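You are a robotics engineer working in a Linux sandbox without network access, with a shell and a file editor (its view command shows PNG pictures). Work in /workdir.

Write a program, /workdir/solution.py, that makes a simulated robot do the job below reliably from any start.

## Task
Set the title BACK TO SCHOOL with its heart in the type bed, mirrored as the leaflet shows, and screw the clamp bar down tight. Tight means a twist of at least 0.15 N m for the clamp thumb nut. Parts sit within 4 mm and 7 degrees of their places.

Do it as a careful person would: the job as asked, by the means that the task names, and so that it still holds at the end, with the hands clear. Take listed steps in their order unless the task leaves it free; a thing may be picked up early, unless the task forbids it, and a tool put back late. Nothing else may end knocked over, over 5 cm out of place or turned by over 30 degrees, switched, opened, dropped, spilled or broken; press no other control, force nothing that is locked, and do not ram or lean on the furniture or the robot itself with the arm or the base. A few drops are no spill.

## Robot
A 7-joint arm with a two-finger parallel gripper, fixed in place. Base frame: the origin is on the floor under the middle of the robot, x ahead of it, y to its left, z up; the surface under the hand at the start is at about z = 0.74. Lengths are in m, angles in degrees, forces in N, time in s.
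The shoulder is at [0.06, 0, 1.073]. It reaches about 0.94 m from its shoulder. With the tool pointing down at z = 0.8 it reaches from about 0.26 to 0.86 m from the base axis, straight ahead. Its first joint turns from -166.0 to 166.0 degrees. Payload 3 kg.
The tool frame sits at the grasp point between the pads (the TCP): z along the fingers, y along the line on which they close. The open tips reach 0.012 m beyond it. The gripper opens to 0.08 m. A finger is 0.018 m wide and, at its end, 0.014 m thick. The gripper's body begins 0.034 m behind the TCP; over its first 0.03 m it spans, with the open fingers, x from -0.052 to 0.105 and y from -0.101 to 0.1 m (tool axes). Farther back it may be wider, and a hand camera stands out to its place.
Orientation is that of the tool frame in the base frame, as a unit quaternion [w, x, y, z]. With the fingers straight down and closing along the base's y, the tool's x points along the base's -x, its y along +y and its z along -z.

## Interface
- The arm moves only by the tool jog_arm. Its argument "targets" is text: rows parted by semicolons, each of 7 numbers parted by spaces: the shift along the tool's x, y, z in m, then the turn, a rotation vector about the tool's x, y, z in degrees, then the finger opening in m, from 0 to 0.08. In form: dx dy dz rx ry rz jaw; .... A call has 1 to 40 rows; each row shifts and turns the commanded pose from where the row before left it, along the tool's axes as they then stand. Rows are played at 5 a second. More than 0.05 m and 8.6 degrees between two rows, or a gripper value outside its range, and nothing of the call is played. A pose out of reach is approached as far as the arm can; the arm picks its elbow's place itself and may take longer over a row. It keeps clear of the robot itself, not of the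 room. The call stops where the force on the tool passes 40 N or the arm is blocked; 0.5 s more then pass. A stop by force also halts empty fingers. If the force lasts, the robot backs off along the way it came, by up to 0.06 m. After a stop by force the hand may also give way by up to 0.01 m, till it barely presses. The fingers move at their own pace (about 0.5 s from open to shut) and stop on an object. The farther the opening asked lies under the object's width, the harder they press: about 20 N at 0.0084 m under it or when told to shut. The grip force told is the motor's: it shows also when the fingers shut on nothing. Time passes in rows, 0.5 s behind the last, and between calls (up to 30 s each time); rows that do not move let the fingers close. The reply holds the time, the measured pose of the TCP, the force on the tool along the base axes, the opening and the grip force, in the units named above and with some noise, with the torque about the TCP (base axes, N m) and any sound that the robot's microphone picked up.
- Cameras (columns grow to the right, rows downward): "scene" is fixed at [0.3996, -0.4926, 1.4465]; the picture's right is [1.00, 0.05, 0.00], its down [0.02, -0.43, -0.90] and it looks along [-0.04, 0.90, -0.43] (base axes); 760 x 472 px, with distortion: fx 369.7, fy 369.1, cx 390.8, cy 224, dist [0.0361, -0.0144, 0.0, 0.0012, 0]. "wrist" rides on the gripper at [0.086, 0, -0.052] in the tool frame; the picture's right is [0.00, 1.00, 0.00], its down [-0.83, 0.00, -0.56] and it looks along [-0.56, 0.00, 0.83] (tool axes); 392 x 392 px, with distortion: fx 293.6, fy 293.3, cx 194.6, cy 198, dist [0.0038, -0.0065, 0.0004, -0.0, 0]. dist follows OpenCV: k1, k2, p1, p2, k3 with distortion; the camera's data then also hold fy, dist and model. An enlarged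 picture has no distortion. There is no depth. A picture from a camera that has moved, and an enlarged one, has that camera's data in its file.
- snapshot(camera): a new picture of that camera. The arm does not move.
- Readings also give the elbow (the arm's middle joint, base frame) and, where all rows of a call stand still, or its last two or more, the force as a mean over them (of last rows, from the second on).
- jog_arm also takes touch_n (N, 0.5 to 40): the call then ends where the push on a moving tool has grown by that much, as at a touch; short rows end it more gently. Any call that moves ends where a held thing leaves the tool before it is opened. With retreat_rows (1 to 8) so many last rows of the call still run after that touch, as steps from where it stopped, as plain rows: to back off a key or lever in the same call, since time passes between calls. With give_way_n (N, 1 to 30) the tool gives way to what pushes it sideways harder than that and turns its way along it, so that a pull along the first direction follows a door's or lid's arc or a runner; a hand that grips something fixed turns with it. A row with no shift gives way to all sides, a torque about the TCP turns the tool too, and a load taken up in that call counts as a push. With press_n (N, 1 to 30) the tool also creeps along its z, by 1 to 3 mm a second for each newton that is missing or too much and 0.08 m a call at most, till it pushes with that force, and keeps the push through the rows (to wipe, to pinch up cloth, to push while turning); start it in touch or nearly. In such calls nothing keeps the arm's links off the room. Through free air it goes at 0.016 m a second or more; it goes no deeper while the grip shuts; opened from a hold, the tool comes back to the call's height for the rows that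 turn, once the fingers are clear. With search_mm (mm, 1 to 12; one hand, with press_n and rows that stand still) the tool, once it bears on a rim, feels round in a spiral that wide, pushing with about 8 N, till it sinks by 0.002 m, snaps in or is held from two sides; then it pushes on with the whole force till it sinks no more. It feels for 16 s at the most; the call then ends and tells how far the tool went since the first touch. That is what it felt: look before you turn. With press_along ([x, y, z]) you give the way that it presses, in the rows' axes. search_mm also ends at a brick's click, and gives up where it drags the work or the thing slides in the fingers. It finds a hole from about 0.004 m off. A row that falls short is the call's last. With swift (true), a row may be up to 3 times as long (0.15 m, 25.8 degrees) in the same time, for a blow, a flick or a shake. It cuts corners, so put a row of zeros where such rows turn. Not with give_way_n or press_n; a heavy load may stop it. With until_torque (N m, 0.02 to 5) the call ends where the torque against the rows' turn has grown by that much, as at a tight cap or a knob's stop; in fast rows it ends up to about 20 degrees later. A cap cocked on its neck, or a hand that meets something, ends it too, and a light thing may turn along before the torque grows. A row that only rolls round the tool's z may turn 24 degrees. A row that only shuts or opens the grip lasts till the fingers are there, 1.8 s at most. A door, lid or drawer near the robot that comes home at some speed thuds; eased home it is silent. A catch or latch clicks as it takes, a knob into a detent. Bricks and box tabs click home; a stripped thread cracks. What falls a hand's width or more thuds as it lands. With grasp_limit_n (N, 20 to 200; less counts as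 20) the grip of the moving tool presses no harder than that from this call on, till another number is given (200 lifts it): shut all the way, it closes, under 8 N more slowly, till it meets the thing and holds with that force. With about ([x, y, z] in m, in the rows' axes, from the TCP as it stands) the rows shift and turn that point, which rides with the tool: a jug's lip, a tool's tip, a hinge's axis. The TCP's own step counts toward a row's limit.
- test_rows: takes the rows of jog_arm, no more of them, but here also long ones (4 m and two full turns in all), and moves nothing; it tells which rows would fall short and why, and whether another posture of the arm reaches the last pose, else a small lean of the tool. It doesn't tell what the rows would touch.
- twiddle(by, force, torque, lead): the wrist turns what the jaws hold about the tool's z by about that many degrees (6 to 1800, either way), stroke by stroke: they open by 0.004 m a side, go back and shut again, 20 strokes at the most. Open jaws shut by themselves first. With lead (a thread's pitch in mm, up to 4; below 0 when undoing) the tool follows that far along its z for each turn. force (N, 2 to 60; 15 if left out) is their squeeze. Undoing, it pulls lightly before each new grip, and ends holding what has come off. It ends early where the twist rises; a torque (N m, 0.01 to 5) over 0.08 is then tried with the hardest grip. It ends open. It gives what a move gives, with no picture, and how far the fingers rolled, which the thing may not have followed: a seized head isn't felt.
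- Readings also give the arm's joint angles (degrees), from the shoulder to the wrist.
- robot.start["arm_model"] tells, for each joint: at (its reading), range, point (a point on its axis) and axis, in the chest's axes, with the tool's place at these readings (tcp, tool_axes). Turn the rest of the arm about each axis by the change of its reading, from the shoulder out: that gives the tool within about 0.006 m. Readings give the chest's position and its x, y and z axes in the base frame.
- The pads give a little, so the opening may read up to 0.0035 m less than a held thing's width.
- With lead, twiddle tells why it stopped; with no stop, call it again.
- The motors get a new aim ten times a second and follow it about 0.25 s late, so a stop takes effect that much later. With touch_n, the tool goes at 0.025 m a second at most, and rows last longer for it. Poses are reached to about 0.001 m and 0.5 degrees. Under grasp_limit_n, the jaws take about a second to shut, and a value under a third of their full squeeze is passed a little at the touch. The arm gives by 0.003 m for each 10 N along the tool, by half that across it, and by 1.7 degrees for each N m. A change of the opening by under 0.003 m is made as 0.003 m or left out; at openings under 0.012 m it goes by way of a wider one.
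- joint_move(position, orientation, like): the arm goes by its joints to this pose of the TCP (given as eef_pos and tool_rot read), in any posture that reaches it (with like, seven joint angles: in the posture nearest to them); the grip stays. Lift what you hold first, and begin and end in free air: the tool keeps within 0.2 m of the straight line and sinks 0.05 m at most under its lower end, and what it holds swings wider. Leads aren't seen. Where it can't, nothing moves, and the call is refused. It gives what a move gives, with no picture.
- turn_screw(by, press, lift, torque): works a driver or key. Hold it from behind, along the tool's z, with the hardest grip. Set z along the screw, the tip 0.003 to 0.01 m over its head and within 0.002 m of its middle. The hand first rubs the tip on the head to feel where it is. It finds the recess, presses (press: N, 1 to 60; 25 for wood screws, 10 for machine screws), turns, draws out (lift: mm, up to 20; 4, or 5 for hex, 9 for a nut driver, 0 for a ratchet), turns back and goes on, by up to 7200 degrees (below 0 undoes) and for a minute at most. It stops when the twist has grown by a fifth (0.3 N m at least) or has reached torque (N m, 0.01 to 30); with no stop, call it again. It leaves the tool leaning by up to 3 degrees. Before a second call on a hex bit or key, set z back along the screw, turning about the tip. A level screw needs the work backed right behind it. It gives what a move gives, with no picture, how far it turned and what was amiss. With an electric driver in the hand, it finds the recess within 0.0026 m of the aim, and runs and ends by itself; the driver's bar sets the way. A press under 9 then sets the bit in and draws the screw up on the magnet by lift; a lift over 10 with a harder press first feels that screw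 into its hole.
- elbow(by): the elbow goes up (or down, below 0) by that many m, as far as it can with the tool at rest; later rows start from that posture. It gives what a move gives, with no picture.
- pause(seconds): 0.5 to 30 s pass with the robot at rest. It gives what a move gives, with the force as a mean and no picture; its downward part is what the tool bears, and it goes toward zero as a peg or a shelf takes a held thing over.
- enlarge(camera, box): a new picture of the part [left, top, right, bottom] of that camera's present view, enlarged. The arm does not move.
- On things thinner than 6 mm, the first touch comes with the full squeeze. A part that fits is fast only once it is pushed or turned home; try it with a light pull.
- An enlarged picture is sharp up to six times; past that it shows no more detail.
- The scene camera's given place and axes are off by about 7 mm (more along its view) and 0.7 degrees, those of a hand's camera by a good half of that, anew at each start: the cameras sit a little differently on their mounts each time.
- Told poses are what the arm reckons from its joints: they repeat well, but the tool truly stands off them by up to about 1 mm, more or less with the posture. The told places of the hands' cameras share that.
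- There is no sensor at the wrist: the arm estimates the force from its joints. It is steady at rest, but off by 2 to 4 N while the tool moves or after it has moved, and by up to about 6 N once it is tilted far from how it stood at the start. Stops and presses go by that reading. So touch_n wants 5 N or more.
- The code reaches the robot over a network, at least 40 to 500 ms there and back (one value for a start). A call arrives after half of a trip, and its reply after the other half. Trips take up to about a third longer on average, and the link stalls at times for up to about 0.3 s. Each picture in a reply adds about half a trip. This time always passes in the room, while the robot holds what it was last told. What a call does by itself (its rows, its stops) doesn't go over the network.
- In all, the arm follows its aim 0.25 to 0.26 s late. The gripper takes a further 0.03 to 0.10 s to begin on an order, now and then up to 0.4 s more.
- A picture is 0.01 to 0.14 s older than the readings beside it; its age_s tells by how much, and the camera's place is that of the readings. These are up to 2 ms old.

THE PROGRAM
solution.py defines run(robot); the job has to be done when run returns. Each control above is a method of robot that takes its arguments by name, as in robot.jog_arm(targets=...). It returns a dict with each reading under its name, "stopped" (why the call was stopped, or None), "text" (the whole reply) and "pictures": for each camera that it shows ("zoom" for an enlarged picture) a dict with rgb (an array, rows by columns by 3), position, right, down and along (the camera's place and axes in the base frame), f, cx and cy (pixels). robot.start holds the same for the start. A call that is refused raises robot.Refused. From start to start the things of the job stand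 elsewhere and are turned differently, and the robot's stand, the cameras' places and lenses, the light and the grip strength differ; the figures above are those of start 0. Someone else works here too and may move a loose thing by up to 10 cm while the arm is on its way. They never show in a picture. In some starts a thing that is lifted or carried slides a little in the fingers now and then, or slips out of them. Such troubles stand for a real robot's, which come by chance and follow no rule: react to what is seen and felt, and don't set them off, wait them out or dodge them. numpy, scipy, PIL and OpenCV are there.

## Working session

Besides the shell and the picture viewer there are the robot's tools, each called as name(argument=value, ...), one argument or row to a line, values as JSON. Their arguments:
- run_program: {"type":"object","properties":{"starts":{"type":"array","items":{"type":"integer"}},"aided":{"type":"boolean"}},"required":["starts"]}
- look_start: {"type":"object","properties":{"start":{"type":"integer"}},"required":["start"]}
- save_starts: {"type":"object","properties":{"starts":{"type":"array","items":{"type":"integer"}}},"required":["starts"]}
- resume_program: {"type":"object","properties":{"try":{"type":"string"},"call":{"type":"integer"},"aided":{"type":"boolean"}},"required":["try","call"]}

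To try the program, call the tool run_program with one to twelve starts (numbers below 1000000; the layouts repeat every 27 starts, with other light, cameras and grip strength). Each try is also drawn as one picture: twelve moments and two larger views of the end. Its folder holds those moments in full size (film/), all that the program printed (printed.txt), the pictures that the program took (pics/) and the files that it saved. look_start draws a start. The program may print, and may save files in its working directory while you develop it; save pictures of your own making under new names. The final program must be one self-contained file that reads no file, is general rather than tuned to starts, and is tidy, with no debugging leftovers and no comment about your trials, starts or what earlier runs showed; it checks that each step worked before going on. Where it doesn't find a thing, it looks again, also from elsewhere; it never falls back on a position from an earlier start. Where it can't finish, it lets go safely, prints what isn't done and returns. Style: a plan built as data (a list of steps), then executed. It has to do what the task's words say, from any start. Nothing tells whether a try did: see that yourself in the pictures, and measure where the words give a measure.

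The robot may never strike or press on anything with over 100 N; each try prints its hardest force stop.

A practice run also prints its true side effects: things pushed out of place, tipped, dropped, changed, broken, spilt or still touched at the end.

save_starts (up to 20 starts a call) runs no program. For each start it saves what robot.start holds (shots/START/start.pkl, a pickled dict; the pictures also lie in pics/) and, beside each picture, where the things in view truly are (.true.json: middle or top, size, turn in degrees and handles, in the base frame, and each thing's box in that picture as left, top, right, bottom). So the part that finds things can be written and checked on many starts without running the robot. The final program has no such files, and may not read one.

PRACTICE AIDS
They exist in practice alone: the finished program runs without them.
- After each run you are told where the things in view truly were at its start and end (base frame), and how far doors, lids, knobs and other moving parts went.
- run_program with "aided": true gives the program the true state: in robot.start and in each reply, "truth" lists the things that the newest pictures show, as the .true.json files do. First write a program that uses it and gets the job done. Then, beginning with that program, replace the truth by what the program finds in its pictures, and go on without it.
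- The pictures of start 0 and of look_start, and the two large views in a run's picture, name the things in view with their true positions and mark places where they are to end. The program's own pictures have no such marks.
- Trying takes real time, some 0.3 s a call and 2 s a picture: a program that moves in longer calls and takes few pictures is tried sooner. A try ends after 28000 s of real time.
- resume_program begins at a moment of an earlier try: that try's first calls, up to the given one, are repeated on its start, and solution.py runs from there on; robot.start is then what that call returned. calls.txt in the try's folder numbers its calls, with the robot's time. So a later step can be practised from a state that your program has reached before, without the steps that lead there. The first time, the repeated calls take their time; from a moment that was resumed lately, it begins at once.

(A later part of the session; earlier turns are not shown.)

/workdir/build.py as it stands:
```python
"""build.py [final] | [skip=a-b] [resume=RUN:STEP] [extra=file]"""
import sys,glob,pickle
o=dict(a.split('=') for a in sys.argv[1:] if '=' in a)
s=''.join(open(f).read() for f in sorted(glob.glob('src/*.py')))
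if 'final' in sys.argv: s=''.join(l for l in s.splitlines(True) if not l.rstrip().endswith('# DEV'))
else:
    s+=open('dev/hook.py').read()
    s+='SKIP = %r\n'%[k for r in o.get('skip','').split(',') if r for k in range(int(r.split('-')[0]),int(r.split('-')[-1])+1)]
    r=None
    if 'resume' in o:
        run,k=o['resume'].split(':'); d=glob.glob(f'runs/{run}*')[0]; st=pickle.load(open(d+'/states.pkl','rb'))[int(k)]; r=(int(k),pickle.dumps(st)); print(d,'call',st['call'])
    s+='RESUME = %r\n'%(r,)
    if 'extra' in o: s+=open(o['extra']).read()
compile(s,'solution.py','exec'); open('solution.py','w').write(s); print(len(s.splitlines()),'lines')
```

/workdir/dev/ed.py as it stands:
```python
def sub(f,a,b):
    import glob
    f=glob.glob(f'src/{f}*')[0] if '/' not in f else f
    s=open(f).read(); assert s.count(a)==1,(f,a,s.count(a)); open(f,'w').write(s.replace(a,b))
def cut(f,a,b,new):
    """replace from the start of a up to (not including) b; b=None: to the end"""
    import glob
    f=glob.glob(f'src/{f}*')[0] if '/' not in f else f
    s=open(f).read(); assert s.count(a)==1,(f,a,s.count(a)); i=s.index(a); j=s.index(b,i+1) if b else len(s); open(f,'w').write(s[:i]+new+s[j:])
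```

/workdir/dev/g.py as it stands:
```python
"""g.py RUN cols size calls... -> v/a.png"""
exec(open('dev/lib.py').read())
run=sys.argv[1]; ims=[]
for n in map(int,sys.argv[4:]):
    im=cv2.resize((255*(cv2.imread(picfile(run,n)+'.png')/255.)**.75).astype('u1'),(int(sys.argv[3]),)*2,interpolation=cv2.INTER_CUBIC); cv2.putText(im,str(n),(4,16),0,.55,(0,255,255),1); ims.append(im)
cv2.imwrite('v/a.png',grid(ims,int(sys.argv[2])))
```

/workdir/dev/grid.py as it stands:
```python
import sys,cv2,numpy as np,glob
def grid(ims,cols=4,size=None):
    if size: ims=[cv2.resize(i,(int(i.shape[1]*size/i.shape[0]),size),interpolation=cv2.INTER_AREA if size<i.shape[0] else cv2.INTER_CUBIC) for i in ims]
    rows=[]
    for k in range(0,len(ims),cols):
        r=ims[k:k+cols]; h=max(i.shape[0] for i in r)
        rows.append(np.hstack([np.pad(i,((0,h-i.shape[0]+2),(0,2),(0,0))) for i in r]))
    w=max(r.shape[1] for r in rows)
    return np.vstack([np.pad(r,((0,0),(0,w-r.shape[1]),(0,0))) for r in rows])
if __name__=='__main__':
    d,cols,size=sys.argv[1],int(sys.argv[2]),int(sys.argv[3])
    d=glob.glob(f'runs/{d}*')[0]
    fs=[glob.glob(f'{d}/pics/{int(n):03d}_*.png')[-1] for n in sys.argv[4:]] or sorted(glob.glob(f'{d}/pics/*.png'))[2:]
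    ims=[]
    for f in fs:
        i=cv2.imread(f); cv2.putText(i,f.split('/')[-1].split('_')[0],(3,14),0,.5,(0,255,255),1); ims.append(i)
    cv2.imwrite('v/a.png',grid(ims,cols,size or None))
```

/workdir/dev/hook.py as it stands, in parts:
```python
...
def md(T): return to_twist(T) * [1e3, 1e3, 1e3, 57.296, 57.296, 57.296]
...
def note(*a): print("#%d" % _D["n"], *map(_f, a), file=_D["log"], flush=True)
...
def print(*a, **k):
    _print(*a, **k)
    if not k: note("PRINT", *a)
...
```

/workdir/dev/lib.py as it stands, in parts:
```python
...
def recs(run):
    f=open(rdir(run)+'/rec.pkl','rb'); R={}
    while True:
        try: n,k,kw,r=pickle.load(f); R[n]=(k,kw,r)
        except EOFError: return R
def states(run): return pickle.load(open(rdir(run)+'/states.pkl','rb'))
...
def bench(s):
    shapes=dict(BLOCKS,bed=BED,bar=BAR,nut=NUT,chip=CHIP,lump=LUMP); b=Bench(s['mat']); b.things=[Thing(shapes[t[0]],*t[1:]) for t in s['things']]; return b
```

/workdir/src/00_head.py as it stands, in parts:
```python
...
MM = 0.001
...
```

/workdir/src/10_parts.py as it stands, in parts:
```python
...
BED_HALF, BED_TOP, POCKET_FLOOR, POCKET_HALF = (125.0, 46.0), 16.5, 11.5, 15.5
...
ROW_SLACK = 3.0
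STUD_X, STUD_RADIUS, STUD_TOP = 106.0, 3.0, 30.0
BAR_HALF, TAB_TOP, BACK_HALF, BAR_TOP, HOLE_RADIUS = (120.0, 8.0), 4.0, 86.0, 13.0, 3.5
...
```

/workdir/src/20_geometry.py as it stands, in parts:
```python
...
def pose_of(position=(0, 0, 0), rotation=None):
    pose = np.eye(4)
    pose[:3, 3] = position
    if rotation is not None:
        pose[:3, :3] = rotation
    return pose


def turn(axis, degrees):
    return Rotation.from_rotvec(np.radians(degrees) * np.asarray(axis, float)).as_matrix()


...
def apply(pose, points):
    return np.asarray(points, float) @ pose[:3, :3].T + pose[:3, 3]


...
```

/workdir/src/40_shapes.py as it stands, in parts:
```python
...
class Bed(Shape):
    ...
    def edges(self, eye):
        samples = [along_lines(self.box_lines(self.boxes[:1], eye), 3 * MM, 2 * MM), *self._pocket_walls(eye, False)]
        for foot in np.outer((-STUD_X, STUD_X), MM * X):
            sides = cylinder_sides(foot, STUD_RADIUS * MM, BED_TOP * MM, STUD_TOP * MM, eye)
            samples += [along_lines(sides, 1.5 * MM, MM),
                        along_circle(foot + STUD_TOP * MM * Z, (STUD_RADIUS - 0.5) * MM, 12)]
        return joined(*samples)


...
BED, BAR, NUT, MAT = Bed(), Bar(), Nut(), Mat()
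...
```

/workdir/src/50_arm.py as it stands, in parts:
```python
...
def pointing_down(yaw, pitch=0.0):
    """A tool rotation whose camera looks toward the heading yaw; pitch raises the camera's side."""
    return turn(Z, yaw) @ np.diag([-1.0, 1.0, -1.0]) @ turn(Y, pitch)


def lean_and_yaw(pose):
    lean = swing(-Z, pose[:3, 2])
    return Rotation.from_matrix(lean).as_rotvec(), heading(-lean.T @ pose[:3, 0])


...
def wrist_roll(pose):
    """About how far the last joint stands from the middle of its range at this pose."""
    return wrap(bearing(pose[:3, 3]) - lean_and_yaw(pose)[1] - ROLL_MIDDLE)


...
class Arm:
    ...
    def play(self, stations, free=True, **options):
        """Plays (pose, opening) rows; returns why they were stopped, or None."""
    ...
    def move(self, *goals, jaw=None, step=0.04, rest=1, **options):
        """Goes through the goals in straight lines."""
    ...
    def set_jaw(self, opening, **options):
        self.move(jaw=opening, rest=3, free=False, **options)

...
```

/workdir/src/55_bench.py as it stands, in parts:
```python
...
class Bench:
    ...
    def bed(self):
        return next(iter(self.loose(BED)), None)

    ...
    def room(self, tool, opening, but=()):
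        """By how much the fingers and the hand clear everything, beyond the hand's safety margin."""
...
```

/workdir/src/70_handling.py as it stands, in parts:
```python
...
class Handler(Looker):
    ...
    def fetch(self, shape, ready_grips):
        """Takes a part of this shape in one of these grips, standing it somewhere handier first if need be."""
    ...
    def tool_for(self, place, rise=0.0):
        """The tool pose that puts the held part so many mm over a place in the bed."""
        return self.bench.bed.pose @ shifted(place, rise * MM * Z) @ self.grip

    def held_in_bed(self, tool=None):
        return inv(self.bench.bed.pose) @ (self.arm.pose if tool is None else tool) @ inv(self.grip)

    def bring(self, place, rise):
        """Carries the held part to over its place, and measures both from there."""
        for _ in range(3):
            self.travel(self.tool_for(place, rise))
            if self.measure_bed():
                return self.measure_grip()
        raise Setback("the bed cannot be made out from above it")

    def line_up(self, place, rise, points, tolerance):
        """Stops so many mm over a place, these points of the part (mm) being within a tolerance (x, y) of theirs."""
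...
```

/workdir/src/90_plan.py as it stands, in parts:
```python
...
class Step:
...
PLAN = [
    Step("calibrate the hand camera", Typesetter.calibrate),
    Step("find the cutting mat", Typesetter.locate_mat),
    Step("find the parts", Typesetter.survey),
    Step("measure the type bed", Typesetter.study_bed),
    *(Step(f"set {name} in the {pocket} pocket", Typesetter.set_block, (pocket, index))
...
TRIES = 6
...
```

View /workdir/v/a.png

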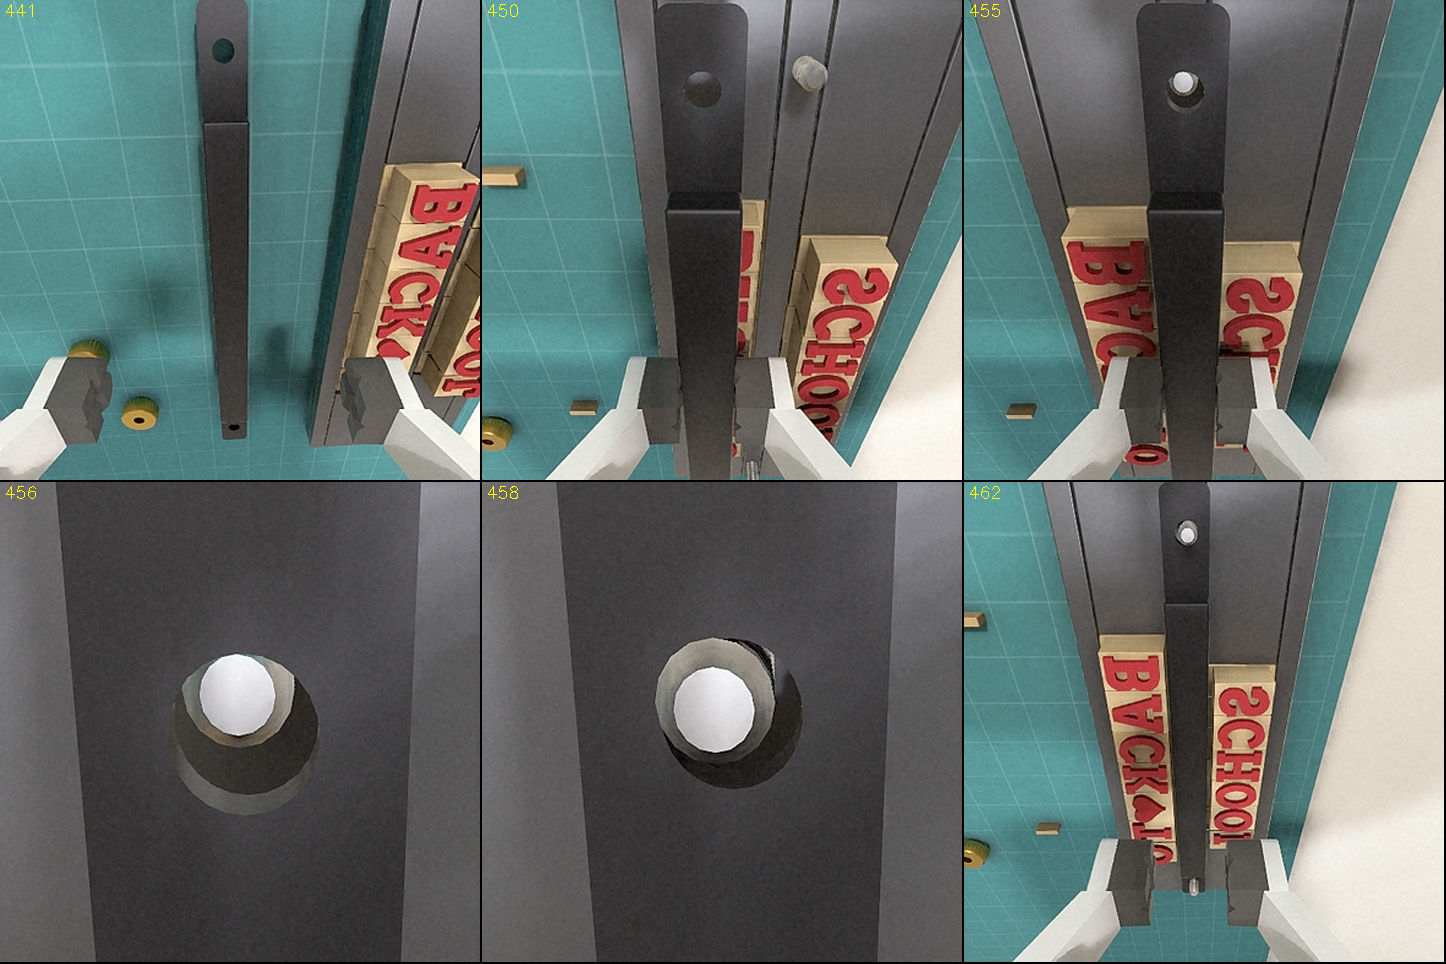

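```bash
cd /workdir
python3 - <<'E'
exec(open('dev/ed.py').read())
sub('10','STUD_X, STUD_RADIUS, STUD_TOP = 106.0, 3.0, 30.0','STUD_X, STUD_RADIUS, STUD_TIP, STUD_TOP = 106.0, 3.0, 2.0, 30.0')
sub('40','(STUD_RADIUS - 0.5) * MM, 12)','STUD_TIP * MM, 16)')
E
cat > dev/x1.py <<'E'

def _nut(self, side):
    arm = self.arm
    place = pose_of(np.multiply((side * STUD_X, 0, BED_TOP + TAB_TOP), MM))
    self.fetch(NUT, [(0, pose_of(15 * MM * Z, pointing_down(0)))])
    look = min((place @ pose_of(rotation=turn(Z, a)) for a in (90, -90)), key=lambda p: abs(wrist_roll(self.tool_for(p))))
    self.bring(look, 40)
    self.line_up(look, 13, [(0, 0, 0)], (0.25, 0.25))
    def st(t):
        r = arm.reading; note(t, md(inv(look) @ self.held_in_bed()), r.get("mean force"), r["ft_force"], r["ft_torque"], r["opening"], r["joint angles"][6], [v for k, v in r.items() if "sound" in k or "hear" in k])
    def pic(): arm.look(apply(self.bench.bed.pose @ place, 0.008 * Z), 0.025)
    st("over"); pic()
    arm.move(self.tool_for(look, 3), step=0.8 * MM, touch_n=5, free=False); st("touch"); pic()
    arm.move(rest=4, free=False); st("rest")
    spin = lambda a: pose_of(rotation=turn(Z, a))
    for k in range(2):
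        arm.play([(arm.aim @ spin(-20 * j), 0) for j in (1, 2, 2, 2)], free=False); st("back")
    for k in range(4):
        arm.play([(arm.aim @ spin(15 * j), 0) for j in (1, 2, 2, 2)], press_n=5); st("fwd")
    pic()
    arm.set_jaw(0.028); st("open"); pic()
    arm.play([(arm.aim @ spin(-20 * j), 0.028) for j in (1, 2, 3, 4, 4)], free=False); st("back")
    for by in (70, 180):
        r = self.robot.twiddle(by=by, lead=1.0); note(r["text"]); arm.reading = r; arm.aim = arm.pose; arm.jaw = arm.opening; st("tw"); pic()
PLAN.append(Step("nut", _nut, (1,)))
E
python3 build.py resume=015:18 extra=dev/x1.py
```

```text
runs/015_start2 call 463
1698 lines
```

resume_program(
  try="runs/015_start2",
  call=463,
  aided=true,
)

```text
start 2: the program ran to its end; ended at 727 s after 33 calls; force stops 0; side effects: none; picture: runs/016_start2/film.png
truly, at the start (base frame, m): steel type bed middle [0.575, 0.05, 0.761], turned -90.0 degrees; letter b type block middle [0.74, -0.054, 0.758], turned 58.0 degrees; letter a type block middle [0.492, -0.155, 0.756], turned -120.0 degrees; letter c type block middle [0.719, -0.178, 0.758], turned -98.0 degrees; letter k type block middle [0.489, 0.133, 0.755], turned 113.0 degrees; heart type block middle [0.668, -0.303, 0.758], turned 163.0 degrees; letter t type block middle [0.511, -0.344, 0.755], turned -24.0 degrees; letter o type block middle [0.435, 0.386, 0.752], turned 164.0 degrees; letter s type block middle [0.652, -0.173, 0.758], turned -94.0 degrees; letter c type block middle [0.377, 0.228, 0.752], turned -48.0 degrees; letter h type block middle [0.67, -0.254, 0.758], turned -97.0 degrees; letter o type block middle [0.491, 0.179, 0.755], turned 138.0 degrees; letter o type block middle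 [0.624, -0.232, 0.758], turned 127.0 degrees; letter l type block middle [0.707, 0.27, 0.758], turned 117.0 degrees; black clamp bar middle [0.67, 0.05, 0.759], turned -90.0 degrees; clamp thumb nut middle [0.728, 0.143, 0.751], turned -115.0 degrees
truly, at the end (base frame, m): steel type bed middle [0.575, 0.05, 0.761], turned -90.0 degrees; letter b type block middle [0.597, -0.01, 0.769], turned -90.0 degrees; letter a type block middle [0.597, 0.008, 0.769], turned -90.0 degrees; letter c type block middle [0.554, 0.019, 0.769], turned -90.0 degrees; letter o type block middle [0.554, 0.057, 0.769], turned 90.0 degrees; letter s type block middle [0.554, 0.003, 0.769], turned -90.0 degrees; letter h type block middle [0.554, 0.038, 0.769], turned -90.0 degrees; letter l type block middle [0.554, 0.095, 0.769], turned -90.0 degrees; black clamp bar middle [0.574, 0.05, 0.769], turned -90.0 degrees; clamp thumb nut middle [0.728, 0.143, 0.751], turned -115.0 degrees; clamp thumb nut middle [0.575, -0.056, 0.777], turned 134.0 degrees; teal project board middle [0.66, 0.05, 0.746], turned -90.0 degrees; title stamp leaflet middle [0.935, 0.05, 0.873], turned -90.0 degrees
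The title is set and clamped.
```

```bash
cd /workdir && cut -c1-420 runs/016_start2/notes.txt | grep -v -e chest -e elbow -e tool_rot
```

```text
#464 ===== 18 nut robot 0s real 52s
#465 grasp True [ 0.  0. 15.] [ 0.02  0.01 -1.  ] 0.034 0.6151
#468 examine nut@[748.6  92.3 751.9] yaw -89.8 tilt 0.9 m 0.88 [ -1.78  -1.37  -1.33  -1.92   1.21 120.13]
#469 grasp True [ 0. -0. 15.] [-0.01  0.01 -1.  ] 0.034 0.6164
#472 shut 0.0211 0.022 24.7 [-0.92  0.1  -0.65  0.06 -0.04 -0.16]
#476 bed [ 0.16  0.48  0.04 -0.   -0.   -0.06] 0.8432
#477 in hand [ 0.23 -0.06 -0.11 -0.26  1.15 -0.07] 0.7396 0.0211
#478 settle 0 [-0.05  0.28  1.13  0.25 -0.04 -0.16] 0.8394
#478 over [ 0.08  0.21 11.87 -0.25 -0.04  0.16] [-0.98, 1.15, -1.77] [-1.1, 1.2, -1.8] [-0.25, -0.17, 0.19] 0.0211 -5.3 []
#480 stopped: stopped in row 8: the force on the tool changed by as much as was asked; the commanded pose now lies on the row's line, as far along as the tool got
#480 touch [-0.52  0.1   7.03 -0.25  0.07  0.04] None [-1.9, -1.3, 0.4] [-0.12, 0.11, 0.11] 0.0211 -5.2 []
#482 rest [-0.37 -0.16  6.85 -0.25  0.07  0.16] [-1.82, -1.55, 0.04] [-1.7, -1.7, 0.0] [-0.09, 0.09, 0.11] 0.0211 -5.2 []
#483 back [ 0.24  0.62  6.84 -0.66 -0.21 39.8 ] [0.2, 0.43, -0.44] [0.5, 0.0, -0.3] [0.02, 0.01, 0.01] 0.0207 -38.8 []
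#484 back [-0.18  0.11  6.75 -1.39 -0.28 79.66] [-4.14, 1.69, 0.11] [-4.3, 2.1, -0.2] [-0.11, -0.02, -0.36] 0.0211 -72.1 []
#485 fwd [-0.08 -0.01  6.55 -1.   -0.12 50.12] [-3.28, 3.2, 3.77] [-3.2, 3.8, 3.8] [-0.36, -0.01, -0.18] 0.0211 -47.2 []
#486 fwd [-0.08  0.12  6.35 -0.24 -0.17 19.98] [-3.91, -0.04, 3.67] [-3.8, -0.2, 2.7] [-0.18, -0.07, -0.08] 0.0209 -22.4 []
#487 fwd [-0.02  0.02  6.15  0.21 -0.05 -9.94] [-6.35, 0.52, 5.62] [-6.9, 0.7, 6.7] [-0.38, 0.04, -0.07] 0.0209 2.4 []
#488 fwd [  0.14  -0.69   6.06   0.58   0.21 -40.05] [-4.66, -3.62, 4.78] [-4.1, -4.0, 3.6] [-0.36, 0.14, -0.05] 0.0207 27.7 []
#490 open [  0.48  -0.3    6.1    0.58   0.1  -40.05] [-1.26, -1.15, -1.17] [-1.2, -1.1, -1.2] [-0.24, 0.06, -0.04] 0.0279 27.7 []
#492 back [ 1.33  0.92  5.91 -0.67 -0.44 40.2 ] None [0.2, 0.7, 4.1] [0.12, -0.05, -0.12] 0.0279 -39.4 []
#493 clock: 710.0
eef_pos: [0.5768, -0.0559, 0.7879]
ft_force: [-1.4, 1.2, -0.7]
mean force: [-1.34, 1.19, -0.71]
ft_torque: [-0.34, -0.15, -0.21]
opening: 0.034
grip_force: 0.1
joint angles: [-2.3, 25.9, -3.3, 132.9, 6.2, 20.2, 19.0]
fingers rolled: 70.0
strokes: 2
#493 tw [  0.54  -0.14   5.83   0.68   0.13 -30.19] [-1.34, 1.19, -0.71] [-1.4, 1.2, -0.7] [-0.34, -0.15, -0.21] 0.034 19 []
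#495 clock: 727.1
eef_pos: [0.5758, -0.0556, 0.789]
ft_force: [-0.9, -0.2, -1.7]
mean force: [-1.19, -0.18, -1.84]
ft_torque: [-0.05, 0.13, -0.23]
opening: 0.0337
grip_force: 0.0
joint angles: [-2.0, 25.7, -3.5, 133.0, 7.8, 20.5, 17.8]
fingers rolled: 180.0
strokes: 3
#495 tw [ -0.82   0.03   7.09   1.15   0.25 -30.33] [-1.19, -0.18, -1.84] [-0.9, -0.2, -1.7] [-0.05, 0.13, -0.23] 0.0337 17.8 []
#496 ===== 19 None robot 727s real 150s
#496 PRINT The title is set and clamped.
```

```bash
cd /workdir
cat > dev/x2.py <<'E'

def _nut2(self, side):
    arm = self.arm
    place = pose_of(np.multiply((side * STUD_X, 0, BED_TOP + TAB_TOP), MM))
    mid = min((self.bench.bed.pose @ place @ pose_of(14.5 * MM * Z, pointing_down(a)) for a in (90, -90)), key=lambda p: abs(wrist_roll(p)))
    spin = lambda a: mid @ pose_of(rotation=turn(Z, a))
    def st(t):
        r = arm.reading; note(t, md(inv(mid) @ arm.pose), r["ft_force"], r["ft_torque"][2], r["opening"], r["clock"], [v for k, v in r.items() if "sound" in k or "hear" in k], [(t["foot_top_z"], t["centre"][2], t["yaw"]) for t in r["truth"] if "nut" in t["name"] and t["centre"][2] > .76])
    def pic(): arm.look(apply(self.bench.bed.pose @ place, 0.008 * Z), 0.025)
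    note([(a, round(self.bench.room(spin(a), 0.027) * 1000, 1)) for a in range(-50, 51, 5)])
    arm.move(spin(40), jaw=0.027)
    hits = 0
    for k in range(30):
        arm.play([(spin(a), 0.027) for a in (20, 0, -20, -40, -40)] + [(spin(a), 0) for a in (-40, -20, 0, 20, 40, 40, 40)], free=False); t = arm.reading["ft_torque"][2]; st("turn")
        arm.play([(arm.aim, 0.027)] * 2, free=False); d = arm.reading["ft_torque"][2] - t; note("twist", d, arm.reading["ft_force"])
        if k % 8 == 0: pic()
        hits += abs(d) > 0.15
        if hits == 3: break
    arm.move(mid, rest=3); pic()
    r = self.robot.twiddle(by=20, lead=1.0, torque=0.25); note(r["text"]); arm.reading = r; arm.aim = arm.pose; arm.jaw = arm.opening; st("tw")
PLAN.append(Step("nut", _nut2, (1,)))
PLAN.append(Step("nut", _nut2, (1,)))
E
python3 build.py resume=016:19 extra=dev/x2.py
```

```text
runs/016_start2 call 496
1695 lines
```

resume_program(
  try="runs/016_start2",
  call=496,
  aided=true,
)

```text
start 2: the program ran to its end; ended at 748 s after 19 calls; force stops 5, the hardest at 83 N; side effects: none; picture: runs/017_start2/film.png
truly, at the start (base frame, m): steel type bed middle [0.575, 0.05, 0.761], turned -90.0 degrees; letter b type block middle [0.74, -0.054, 0.758], turned 58.0 degrees; letter a type block middle [0.492, -0.155, 0.756], turned -120.0 degrees; letter c type block middle [0.719, -0.178, 0.758], turned -98.0 degrees; letter k type block middle [0.489, 0.133, 0.755], turned 113.0 degrees; heart type block middle [0.668, -0.303, 0.758], turned 163.0 degrees; letter t type block middle [0.511, -0.344, 0.755], turned -24.0 degrees; letter o type block middle [0.435, 0.386, 0.752], turned 164.0 degrees; letter s type block middle [0.652,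 -0.173, 0.758], turned -94.0 degrees; letter c type block middle [0.377, 0.228, 0.752], turned -48.0 degrees; letter h type block middle [0.67, -0.254, 0.758], turned -97.0 degrees; letter o type block middle [0.491, 0.179, 0.755], turned 138.0 degrees; letter o type block middle [0.624, -0.232, 0.758], turned 127.0 degrees; letter l type block middle [0.707, 0.27, 0.758], turned 117.0 degrees; black clamp bar middle [0.67, 0.05, 0.759], turned -90.0 degrees; clamp thumb nut middle [0.728, 0.143, 0.751], turned -115.0 degrees
truly, at the end (base frame, m): steel type bed middle [0.575, 0.05, 0.761], turned -90.0 degrees; letter b type block middle [0.597, -0.01, 0.769], turned -90.0 degrees; letter a type block middle [0.597, 0.008, 0.769], turned -90.0 degrees; letter c type block middle [0.554, 0.019, 0.769], turned -90.0 degrees; letter o type block middle [0.554, 0.057, 0.769], turned 90.0 degrees; letter s type block middle [0.554, 0.003, 0.769], turned -90.0 degrees; letter c type block middle [0.597, 0.027, 0.769], turned -90.0 degrees; letter h type block middle [0.554, 0.038, 0.769], turned -90.0 degrees; black clamp bar middle [0.576, 0.051, 0.769], turned -90.0 degrees; clamp thumb nut middle [0.728, 0.143, 0.751], turned -115.0 degrees; clamp thumb nut middle [0.575, -0.056, 0.777], turned 134.0 degrees; teal project board middle [0.66, 0.05, 0.746], turned -90.0 degrees; title stamp leaflet middle [0.935, 0.05, 0.873], turned -90.0 degrees
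nut: row 1 steps farther than a row can; nothing moved
nut: row 1 steps farther than a row can; nothing moved
nut: row 1 steps farther than a row can; nothing moved
nut: row 1 steps farther than a row can; nothing moved
nut: row 1 steps farther than a row can; nothing moved
nut: row 1 steps farther than a row can; nothing moved
Not done: nut
```

```bash
cd /workdir && cut -c1-360 runs/017_start2/notes.txt | head -12; python3 - <<'E'
exec(open('dev/lib.py').read())
R=recs('017'); S=states('016'); b=bench(S[19])
for n,(k,kw,r) in list(R.items())[1:6]:
    print(n,k,kw); 
    if 'eef_pos' in r:
        w,x,y,z=r['tool_rot']; T=inv(b.bed.pose)@pose_of(r['eef_pos'],Rotation.from_quat([x,y,z,w]).as_matrix()); print(T[:3,3]*1000,lean_and_yaw(T),r['opening'],r['ft_force'],r['stopped'])
E
python3 dev/g.py 016 3 420 477 479 481 489 491 496
```

```text
#497 ===== 19 nut robot 0s real 88s
#497 [(-50, np.float64(1.2)), (-45, np.float64(-0.5)), (-40, np.float64(-2.3)), (-35, np.float64(-4.1)), (-30, np.float64(-5.9)), (-25, np.float64(-6.0)), (-20, np.float64(-6.0)), (-15, np.float64(-6.0)), (-10, np.float64(-6.0)), (-5, np.float64(-6.0)), (0, np.float64(-6.0)), (5, np.float64(-6.0)), (10, np.float64(-6.0)), (15, np.float64(-6.0)), (20, np.floa
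#499 PRINT nut: row 1 steps farther than a row can; nothing moved
#500 [(-50, np.float64(1.2)), (-45, np.float64(-0.5)), (-40, np.float64(-2.3)), (-35, np.float64(-4.1)), (-30, np.float64(-5.9)), (-25, np.float64(-6.0)), (-20, np.float64(-6.0)), (-15, np.float64(-6.0)), (-10, np.float64(-6.0)), (-5, np.float64(-6.0)), (0, np.float64(-6.0)), (5, np.float64(-6.0)), (10, np.float64(-6.0)), (15, np.float64(-6.0)), (20, np.floa
#501 stopped: stopped in row 2: the force on the tool passed its limit at 83 N (the readings are from after the stop); the commanded pose is now the measured one
#502 PRINT nut: row 1 steps farther than a row can; nothing moved
#503 [(-50, np.float64(1.2)), (-45, np.float64(-0.5)), (-40, np.float64(-2.3)), (-35, np.float64(-4.1)), (-30, np.float64(-5.9)), (-25, np.float64(-6.0)), (-20, np.float64(-6.0)), (-15, np.float64(-6.0)), (-10, np.float64(-6.0)), (-5, np.float64(-6.0)), (0, np.float64(-6.0)), (5, np.float64(-6.0)), (10, np.float64(-6.0)), (15, np.float64(-6.0)), (20, np.floa
#504 stopped: stopped in row 3: the force on the tool passed its limit at 40 N (the readings are from after the stop); the commanded pose is now the measured one
#505 PRINT nut: row 1 steps farther than a row can; nothing moved
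#506 [(-50, np.float64(1.2)), (-45, np.float64(-0.5)), (-40, np.float64(-2.3)), (-35, np.float64(-4.1)), (-30, np.float64(-5.9)), (-25, np.float64(-6.0)), (-20, np.float64(-6.0)), (-15, np.float64(-6.0)), (-10, np.float64(-6.0)), (-5, np.float64(-6.0)), (0, np.float64(-6.0)), (5, np.float64(-6.0)), (10, np.float64(-6.0)), (15, np.float64(-6.0)), (20, np.floa
#507 stopped: stopped in row 3: the force on the tool passed its limit at 47 N (the readings are from after the stop); the commanded pose is now the measured one
#508 PRINT nut: row 1 steps farther than a row can; nothing moved
498 jog_arm {'targets': '-0.000056 0.000247 0.004181 0.674925 0.274568 4.866077 0.027000; -0.000053 0.000301 0.004178 0.674925 0.274568 4.866077 0.027000; 0.000000 0.000000 0.000000 0.000000 -0.000000 0.000000 0.027000'}
[106.12  -0.21  42.01] (array([0.01, 0.  , 0.  ]), np.float64(50.265672563056285)) 0.0262 [-5.5, 1.2, 15.4] None
500 jog_arm {'targets': '-0.000000 -0.000000 -0.005833 -0.000000 0.000000 -0.000000 0.027000; -0.000000 -0.000000 -0.005833 -0.000000 0.000000 -0.000000 0.027000; -0.000000 -0.000000 -0.005833 -0.000000 0.000000 -0.000000 0.027000; -0.000000 -0.000000 -0.005833 -0.000000 0.000000 -0.000000 0.027000; -0.000000 -0.000000 -0.005833 -0.000000 0.000000 -0.000000 0.027000; 0.000000 0.000000 -0.005833 -0.000000 0.000000 -0.000000 0.027000; -0.000000 -0.000000 0.000000 -0.000000 0.000000 -0.000000 0.027000'}
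[106.56   0.04  69.81] (array([ 0., -0.,  0.]), np.float64(50.15581805139008)) 0.0267 [-2.7, 0.0, -2.0] None
501 jog_arm {'targets': '0.000182 -0.000129 0.036565 0.169126 0.170480 0.114976 0.027000; 0.000000 -0.000000 0.000000 -0.000000 -0.000000 0.000000 0.027000'}
[106.62  -0.71  42.61] (array([-0.,  0.,  0.]), np.float64(50.116219733039976)) 0.0267 [-0.5, 0.8, -2.8] stopped in row 2: the force on the tool passed its limit at 83 N (the readings are from after the stop); the commanded pose is now the measured one
503 jog_arm {'targets': '-0.000000 -0.000000 -0.005833 -0.000000 0.000000 0.000000 0.027000; 0.000000 0.000000 -0.005833 -0.000000 0.000000 0.000000 0.027000; 0.000000 -0.000000 -0.005833 -0.000000 0.000000 0.000000 0.027000; -0.000000 -0.000000 -0.005833 -0.000000 0.000000 0.000000 0.027000; 0.000000 0.000000 -0.005833 -0.000000 0.000000 0.000000 0.027000; -0.000000 -0.000000 -0.005833 -0.000000 0.000000 0.000000 0.027000; -0.000000 -0.000000 0.000000 -0.000000 0.000000 0.000000 0.027000'}
[106.53  -0.07  76.51] (array([-0.,  0.,  0.]), np.float64(50.1549782924256)) 0.0267 [-1.3, 0.1, -2.5] None
504 jog_arm {'targets': '-0.000008 0.000121 0.021146 -0.013898 -0.073021 0.064893 0.027000; 0.000019 0.000116 0.021146 -0.013898 -0.073021 0.064893 0.027000; 0.000000 -0.000000 0.000000 0.000000 -0.000000 -0.000000 0.027000'}
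[106.82  -0.11  42.41] (array([-0.,  0.,  0.]), np.float64(50.116219733039976)) 0.0267 [-2.1, 0.1, -1.2] stopped in row 3: the force on the tool passed its limit at 40 N (the readings are from after the stop); the commanded pose is now the measured one
```

View /workdir/v/a.png

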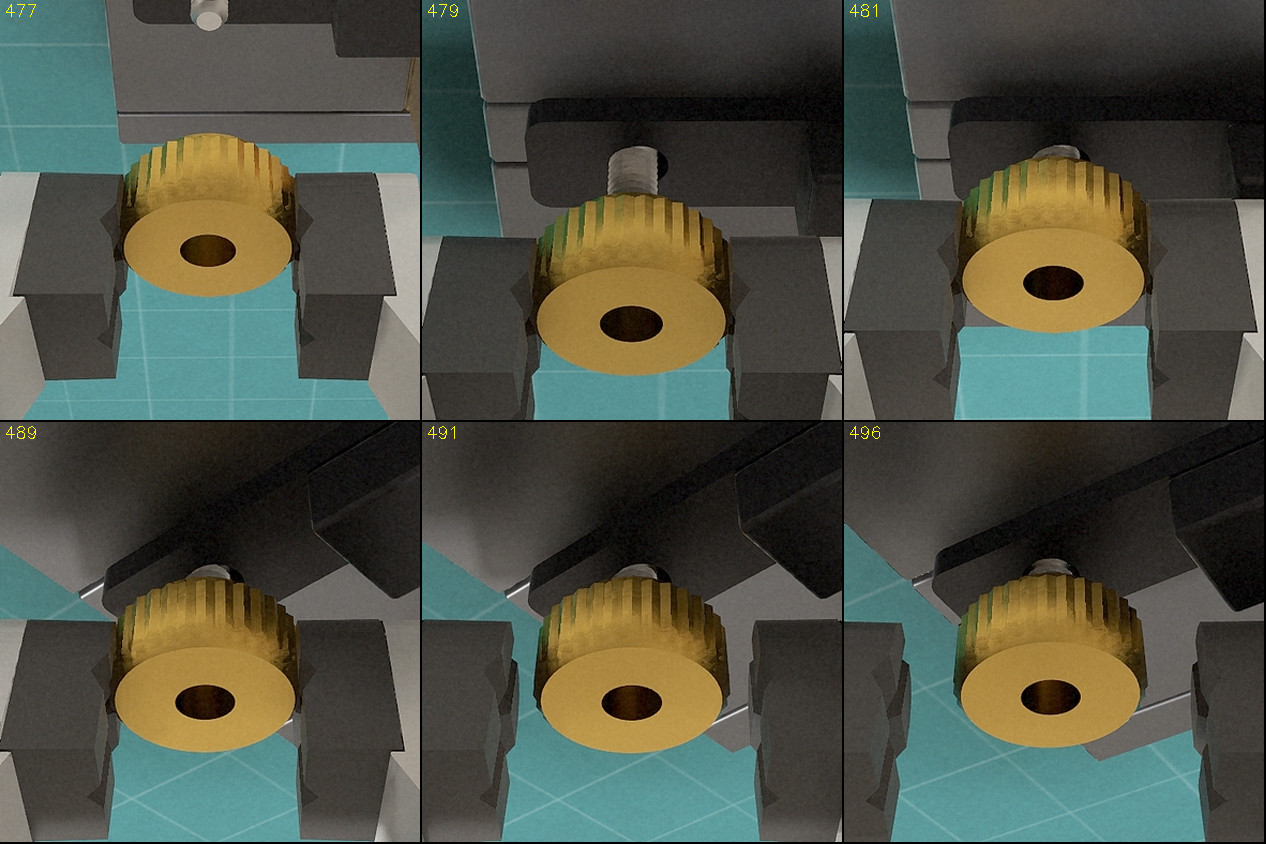

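```bash
cd /workdir && sed -i 's/for a in (90, -90)/for a in (0, 180)/; s/arm.move(spin(40), jaw=0.027)/arm.move(shifted(mid, .012 * Z), jaw=0.027); arm.move(mid, touch_n=8, step=.003); arm.move(spin(40), free=False)/' dev/x2.py && python3 build.py resume=016:19 extra=dev/x2.py
```

```text
runs/016_start2 call 496
1695 lines
```

resume_program(
  try="runs/016_start2",
  call=496,
  aided=true,
)

```text
start 2: the program ran to its end; ended at 906 s after 71 calls; force stops 0; side effects: none; picture: runs/018_start2/film.png
truly, at the start (base frame, m): steel type bed middle [0.575, 0.05, 0.761], turned -90.0 degrees; letter b type block middle [0.74, -0.054, 0.758], turned 58.0 degrees; letter a type block middle [0.492, -0.155, 0.756], turned -120.0 degrees; letter c type block middle [0.719, -0.178, 0.758], turned -98.0 degrees; letter k type block middle [0.489, 0.133, 0.755], turned 113.0 degrees; heart type block middle [0.668, -0.303, 0.758], turned 163.0 degrees; letter t type block middle [0.511, -0.344, 0.755], turned -24.0 degrees; letter o type block middle [0.435, 0.386, 0.752], turned 164.0 degrees; letter s type block middle [0.652, -0.173, 0.758], turned -94.0 degrees; letter c type block middle [0.377, 0.228, 0.752], turned -48.0 degrees; letter h type block middle [0.67, -0.254, 0.758], turned -97.0 degrees; letter o type block middle [0.491, 0.179, 0.755], turned 138.0 degrees; letter o type block middle [0.624, -0.232, 0.758], turned 127.0 degrees; letter l type block middle [0.707, 0.27, 0.758], turned 117.0 degrees; black clamp bar middle [0.67, 0.05, 0.759], turned -90.0 degrees; clamp thumb nut middle [0.728, 0.143, 0.751], turned -115.0 degrees
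truly, at the end (base frame, m): steel type bed middle [0.575, 0.049, 0.761], turned -90.0 degrees; letter b type block middle [0.596, -0.011, 0.769], turned -90.0 degrees; letter a type block middle [0.596, 0.008, 0.769], turned -90.0 degrees; letter s type block middle [0.553, 0.002, 0.769], turned -90.0 degrees; letter c type block middle [0.596, 0.027, 0.769], turned -90.0 degrees; black clamp bar middle [0.574, 0.05, 0.769], turned -90.0 degrees; clamp thumb nut middle [0.728, 0.143, 0.751], turned -115.0 degrees; clamp thumb nut middle [0.574, -0.057, 0.772], turned 131.0 degrees; teal project board middle [0.66, 0.05, 0.746], turned -90.0 degrees; title stamp leaflet middle [0.935, 0.05, 0.873], turned -90.0 degrees
The title is set and clamped.
```

```bash
cd /workdir && sed 's/np.float64//g' runs/018_start2/notes.txt | cut -c1-330 | grep -v -e chest -e elbow -e tool_rot -e joint -e eef_pos -e "^ft_" -e "^mean"
```

```text
#497 ===== 19 nut robot 0s real 0s
#497 [(-50, (-2.3)), (-45, (-0.5)), (-40, (1.2)), (-35, (2.8)), (-30, (3.0)), (-25, (3.0)), (-20, (3.0)), (-15, (3.0)), (-10, (3.7)), (-5, (4.7)), (0, (5.5)), (5, (4.7)), (10, (3.7)), (15, (3.0)), (20, (3.0)), (25, (3.0)), (30, (3.0)), (35, (2.8)), (40, (1.2)), (45, (-0.5)), (50, (-2.3))]
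#501 turn [ 0.17  0.13  0.72  0.28  0.04 39.91] [-2.2, -2.0, -1.2] -0.01 0.0211 738.6 [] [([0.772, 0.783], 0.777, 54.0)]
#502 twist -0.02 [-1.8, -2.5, -1.4]
#504 turn [ 0.41 -0.03  1.22  0.28  0.04 39.7 ] [-0.1, -0.8, -2.1] -0.09 0.0207 744.7 [] [([0.771, 0.782], 0.777, -26.0)]
#505 twist -0.03 [-2.2, 0.4, -2.5]
#506 turn [ 0.3  -0.33  0.62  0.12  0.04 39.91] [-3.8, -0.5, -4.1] 0 0.0211 750.5 [] [([0.771, 0.782], 0.777, -106.0)]
#507 twist 0.02 [-3.7, -0.4, -4.1]
#508 turn [ 0.21 -0.23  1.12  0.28  0.04 39.8 ] [0.7, -1.8, -6.2] -0.22 0.0213 756.1 [] [([0.771, 0.782], 0.777, 174.0)]
#509 twist 0.15 [-2.6, 0.5, -0.6]
#510 turn [ 0.6  -0.13  0.72  0.12  0.2  39.91] [-2.2, -0.8, -2.3] -0.17 0.0207 761.8 [] [([0.771, 0.782], 0.776, 94.0)]
#511 twist 0.03 [-1.0, -0.7, -2.3]
#512 turn [ 0.71  0.17  1.02  0.28  0.04 39.7 ] [-3.1, -0.7, -4.9] -0.1 0.0211 767.3 [] [([0.771, 0.782], 0.776, 14.0)]
#513 twist 0.03 [-0.7, -1.1, -1.9]
#514 turn [ 0.21 -0.23  1.02  0.45  0.04 39.7 ] [-1.9, 1.3, -3.1] -0.07 0.0213 773.7 [] [([0.77, 0.781], 0.776, -66.0)]
#515 twist 0.09 [-1.3, -0.2, -1.2]
#516 turn [ 0.21 -0.23  0.82  0.37  0.12 40.06] [-0.1, -0.5, -2.5] -0.18 0.0209 779.2 [] [([0.77, 0.781], 0.776, -146.0)]
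#517 twist 0.01 [0.0, -0.6, -2.5]
#518 turn [ 0.11 -0.33  0.72  0.45  0.2  39.95] [-3.1, 0.1, -1.5] -0.03 0.0213 784.1 [] [([0.77, 0.781], 0.775, 133.0)]
#519 twist 0.02 [-3.2, -0.1, -1.4]
#521 turn [ 0.08  0.23  0.97  0.28  0.04 39.55] [-1.8, -0.2, -4.6] -0.15 0.0213 790 [] [([0.77, 0.781], 0.775, 54.0)]
#522 twist 0.04 [-2.4, -1.0, -1.4]
#523 turn [ 0.47  0.63  0.76  0.28  0.04 40.21] [-5.3, 0.2, -1.7] -0.15 0.0209 795.7 [] [([0.769, 0.78], 0.775, -26.0)]
#524 twist 0.04 [-2.1, 1.3, -1.3]
#525 turn [-0.13  0.23  0.77  0.37  0.12 39.95] [-1.7, 1.8, 0.4] -0.1 0.0213 800.6 [] [([0.769, 0.78], 0.775, -107.0)]
#526 twist 0.05 [-1.5, 1.6, 0.4]
#527 turn [ 0.07  0.33  0.97  0.45  0.04 39.8 ] [-0.1, 0.4, -3.7] -0.13 0.0213 806.2 [] [([0.769, 0.78], 0.775, 173.0)]
#528 twist 0 [0.1, -0.4, -3.7]
#529 turn [ 0.27  0.43  0.56  0.28  0.2  39.95] [-2.1, -0.1, -1.8] -0.09 0.0207 811.5 [] [([0.769, 0.78], 0.774, 94.0)]
#530 twist -0.06 [-1.2, -1.5, -1.2]
#531 turn [ 0.28  0.33  1.16  0.28 -0.13 39.7 ] [-0.9, -0.1, -2.7] -0.08 0.0213 817 [] [([0.769, 0.78], 0.774, 13.0)]
#532 twist -0.08 [-1.5, -1.9, -2.2]
#533 turn [ 0.37  0.33  0.96  0.28  0.2  39.8 ] [-2.5, -0.1, -1.6] -0.06 0.0213 823.4 [] [([0.768, 0.779], 0.774, -66.0)]
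#534 twist -0.1 [-0.1, -0.1, -2.5]
#535 turn [ 0.08  0.13  0.97  0.37 -0.05 40.06] [-2.2, 2.1, -3.7] -0.09 0.0207 829.9 [] [([0.768, 0.779], 0.774, -146.0)]
#536 twist 0.06 [-2.1, 0.9, -2.0]
#538 turn [ 0.42  0.47  0.75  0.45  0.04 40.42] [-4.1, 0.2, -2.5] -0.23 0.0211 835.7 [] [([0.768, 0.779], 0.773, 133.0)]
#539 twist 0 [-0.9, 0.1, -3.1]
#540 turn [ 0.12  0.27  0.85  0.37 -0.04 39.8 ] [-0.7, -0.3, -0.5] -0.28 0.0213 841.1 [] [([0.768, 0.779], 0.773, 53.0)]
#541 twist 0.02 [-0.5, -0.3, -0.6]
#542 turn [ 0.32  0.37  0.65  0.2   0.12 39.95] [-1.7, 0.6, -1.2] -0.07 0.0207 845.8 [] [([0.767, 0.778], 0.773, -27.0)]
#543 twist -0.01 [-1.3, 1.1, -1.1]
#544 turn [ 0.52  0.47  0.85  0.12 -0.13 40.21] [-7.7, 0.3, -3.2] -0.11 0.0211 850.4 [] [([0.767, 0.778], 0.773, -108.0)]
#545 twist 0.09 [-3.0, 0.7, -3.3]
#546 turn [ 0.12  0.27  1.15  0.45  0.04 39.95] [-1.0, -0.8, -3.2] -0.1 0.0213 856 [] [([0.767, 0.778], 0.773, 172.0)]
#547 twist -0.05 [-1.2, -0.6, -0.4]
#548 turn [-0.08 -0.03  0.75  0.28 -0.13 39.55] [-3.0, 0.7, -3.0] -0.02 0.0211 861.7 [] [([0.767, 0.778], 0.772, 135.0)]
#549 twist -0.14 [-2.7, 1.0, -3.0]
#550 turn [-0.08  0.07  0.65  0.12  0.2  39.8 ] [-3.1, 1.5, -1.6] -0.12 0.0211 866.7 [] [([0.767, 0.778], 0.772, 133.0)]
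#551 twist -0.01 [-2.9, 1.7, -1.6]
#552 turn [-0.18  0.07  0.85  0.28  0.04 39.7 ] [-2.5, -2.1, -2.1] 0.09 0.0211 871.6 [] [([0.767, 0.778], 0.772, 133.0)]
#553 twist -0.16 [-1.5, -2.3, -2.1]
#555 turn [-0.02  0.16  0.84 -0.05  0.2  39.96] [-4.7, 0.9, -0.5] -0.11 0.0211 876.9 [] [([0.767, 0.778], 0.772, 133.0)]
#556 twist -0.11 [-2.1, -0.7, -1.2]
#557 turn [-0.22  0.06  0.94 -0.05  0.04 39.55] [-3.9, 1.8, -3.4] 0.12 0.0211 881.8 [] [([0.767, 0.778], 0.772, 133.0)]
#558 twist -0.31 [-2.3, 1.6, -1.9]
#559 turn [-0.02  0.36  0.84  0.04  0.12 39.96] [-4.8, 0.8, -2.1] -0.05 0.0211 886.7 [] [([0.767, 0.778], 0.772, 132.0)]
#560 twist -0.04 [-1.2, -0.3, -2.2]
#561 turn [ 0.08  0.76  0.94  0.28  0.04 39.55] [-6.5, 1.6, 0.4] 0.04 0.0209 891.6 [] [([0.767, 0.778], 0.772, 132.0)]
#562 twist -0.1 [-1.2, 0.7, -0.4]
#563 turn [-0.12  0.56  0.94  0.12 -0.13 39.7 ] [-4.4, 3.4, -1.3] -0.02 0.0209 897 [] [([0.767, 0.778], 0.772, 131.0)]
#564 twist 0.03 [-1.8, 2.0, -0.8]
#567 clock: 905.6
opening: 0.0333
grip_force: 0.1
fingers rolled: 20.0
strokes: 1
#567 tw [ 0.63  1.38 -0.08  0.39 -0.1  20.06] [-1.3, -0.4, 0.2] -0.16 0.0333 905.6 [] [([0.767, 0.778], 0.772, 131.0)]
#567 ===== 20 None robot 905s real 273s
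#567 PRINT The title is set and clamped.
```

```bash
cd /workdir && cat > dev/x3.py <<'E'

def _nut3(self, side):
    arm = self.arm
    place = pose_of(np.multiply((side * STUD_X, 0, BED_TOP + TAB_TOP), MM))
    mid = min((self.bench.bed.pose @ place @ pose_of(14.5 * MM * Z, pointing_down(a)) for a in (0, 180)), key=lambda p: abs(wrist_roll(p)))
    mid = mid @ pose_of([0.3 * MM, 0.8 * MM, 0])
    spin = lambda a: mid @ pose_of(rotation=turn(Z, a))
    def st(*t):
        r = arm.reading; note(*t, md(inv(mid) @ arm.pose)[[0, 1, 5]], r["ft_force"], r["ft_torque"][2], r["opening"], r["grip_force"], [v for k, v in r.items() if "sound" in k or "hear" in k], [t["yaw"] for t in r["truth"] if "nut" in t["name"] and t["centre"][2] > .76])
    def tw(**k):
        r = self.robot.twiddle(**k); arm.reading = r; arm.aim = arm.pose; arm.jaw = arm.opening; st("tw", k, {a: b for a, b in r.items() if a not in ("text", "pictures", "truth") and a not in self.robot.start})
    for jaw in (0.027, 0):
        for ut in (0.15, 0.15, 0.22, 0.22, 0.3, 0.3, 0.4, 0.55):
            arm.set_jaw(0.027); arm.move(spin(-40), free=False); arm.set_jaw(jaw); t = arm.reading["ft_torque"][2]
            arm.move(spin(40), free=False, until_torque=ut, rest=0); st("jaw", jaw, ut, t)
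    for kw in (dict(torque=0.2), dict(torque=0.3, force=25), dict(torque=0.6, force=60)):
        arm.set_jaw(0.027); arm.move(spin(10), free=False); arm.set_jaw(0); arm.move(spin(-25), free=False); st("undone")
        tw(by=55, lead=1.0, **kw)
    arm.move(spin(0), jaw=0.027, free=False); arm.set_jaw(0, grasp_limit_n=60); arm.set_jaw(0); st("limit"); arm.set_jaw(0.027, grasp_limit_n=200)
PLAN.extend([Step("nut", _nut3, (1,))] * 3); TRIES = 1
E
python3 build.py resume=018:20 extra=dev/x3.py
```

```text
runs/018_start2 call 567
1693 lines
```

resume_program(
  try="runs/018_start2",
  call=567,
  aided=true,
)

```text
start 2: the program ran to its end; ended at 1083 s after 84 calls; force stops 0; side effects: none; picture: runs/019_start2/film.png
truly, at the start (base frame, m): steel type bed middle [0.575, 0.05, 0.761], turned -90.0 degrees; letter b type block middle [0.74, -0.054, 0.758], turned 58.0 degrees; letter a type block middle [0.492, -0.155, 0.756], turned -120.0 degrees; letter c type block middle [0.719, -0.178, 0.758], turned -98.0 degrees; letter k type block middle [0.489, 0.133, 0.755], turned 113.0 degrees; heart type block middle [0.668, -0.303, 0.758], turned 163.0 degrees; letter t type block middle [0.511, -0.344, 0.755], turned -24.0 degrees; letter o type block middle [0.435, 0.386, 0.752], turned 164.0 degrees; letter s type block middle [0.652, -0.173, 0.758], turned -94.0 degrees; letter c type block middle [0.377, 0.228, 0.752], turned -48.0 degrees; letter h type block middle [0.67, -0.254, 0.758], turned -97.0 degrees; letter o type block middle [0.491, 0.179, 0.755], turned 138.0 degrees; letter o type block middle [0.624, -0.232, 0.758], turned 127.0 degrees; letter l type block middle [0.707, 0.27, 0.758], turned 117.0 degrees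; black clamp bar middle [0.67, 0.05, 0.759], turned -90.0 degrees; clamp thumb nut middle [0.728, 0.143, 0.751], turned -115.0 degrees
truly, at the end (base frame, m): steel type bed middle [0.575, 0.049, 0.761], turned -91.0 degrees; letter b type block middle [0.596, -0.011, 0.769], turned -91.0 degrees; letter a type block middle [0.596, 0.008, 0.769], turned -91.0 degrees; letter s type block middle [0.553, 0.002, 0.769], turned -91.0 degrees; letter c type block middle [0.596, 0.027, 0.769], turned -91.0 degrees; black clamp bar middle [0.574, 0.05, 0.769], turned -91.0 degrees; clamp thumb nut middle [0.574, -0.057, 0.772], turned 130.0 degrees; teal project board middle [0.661, 0.05, 0.746], turned -90.0 degrees; title stamp leaflet middle [0.935, 0.05, 0.873], turned -90.0 degrees
The title is set and clamped.
```

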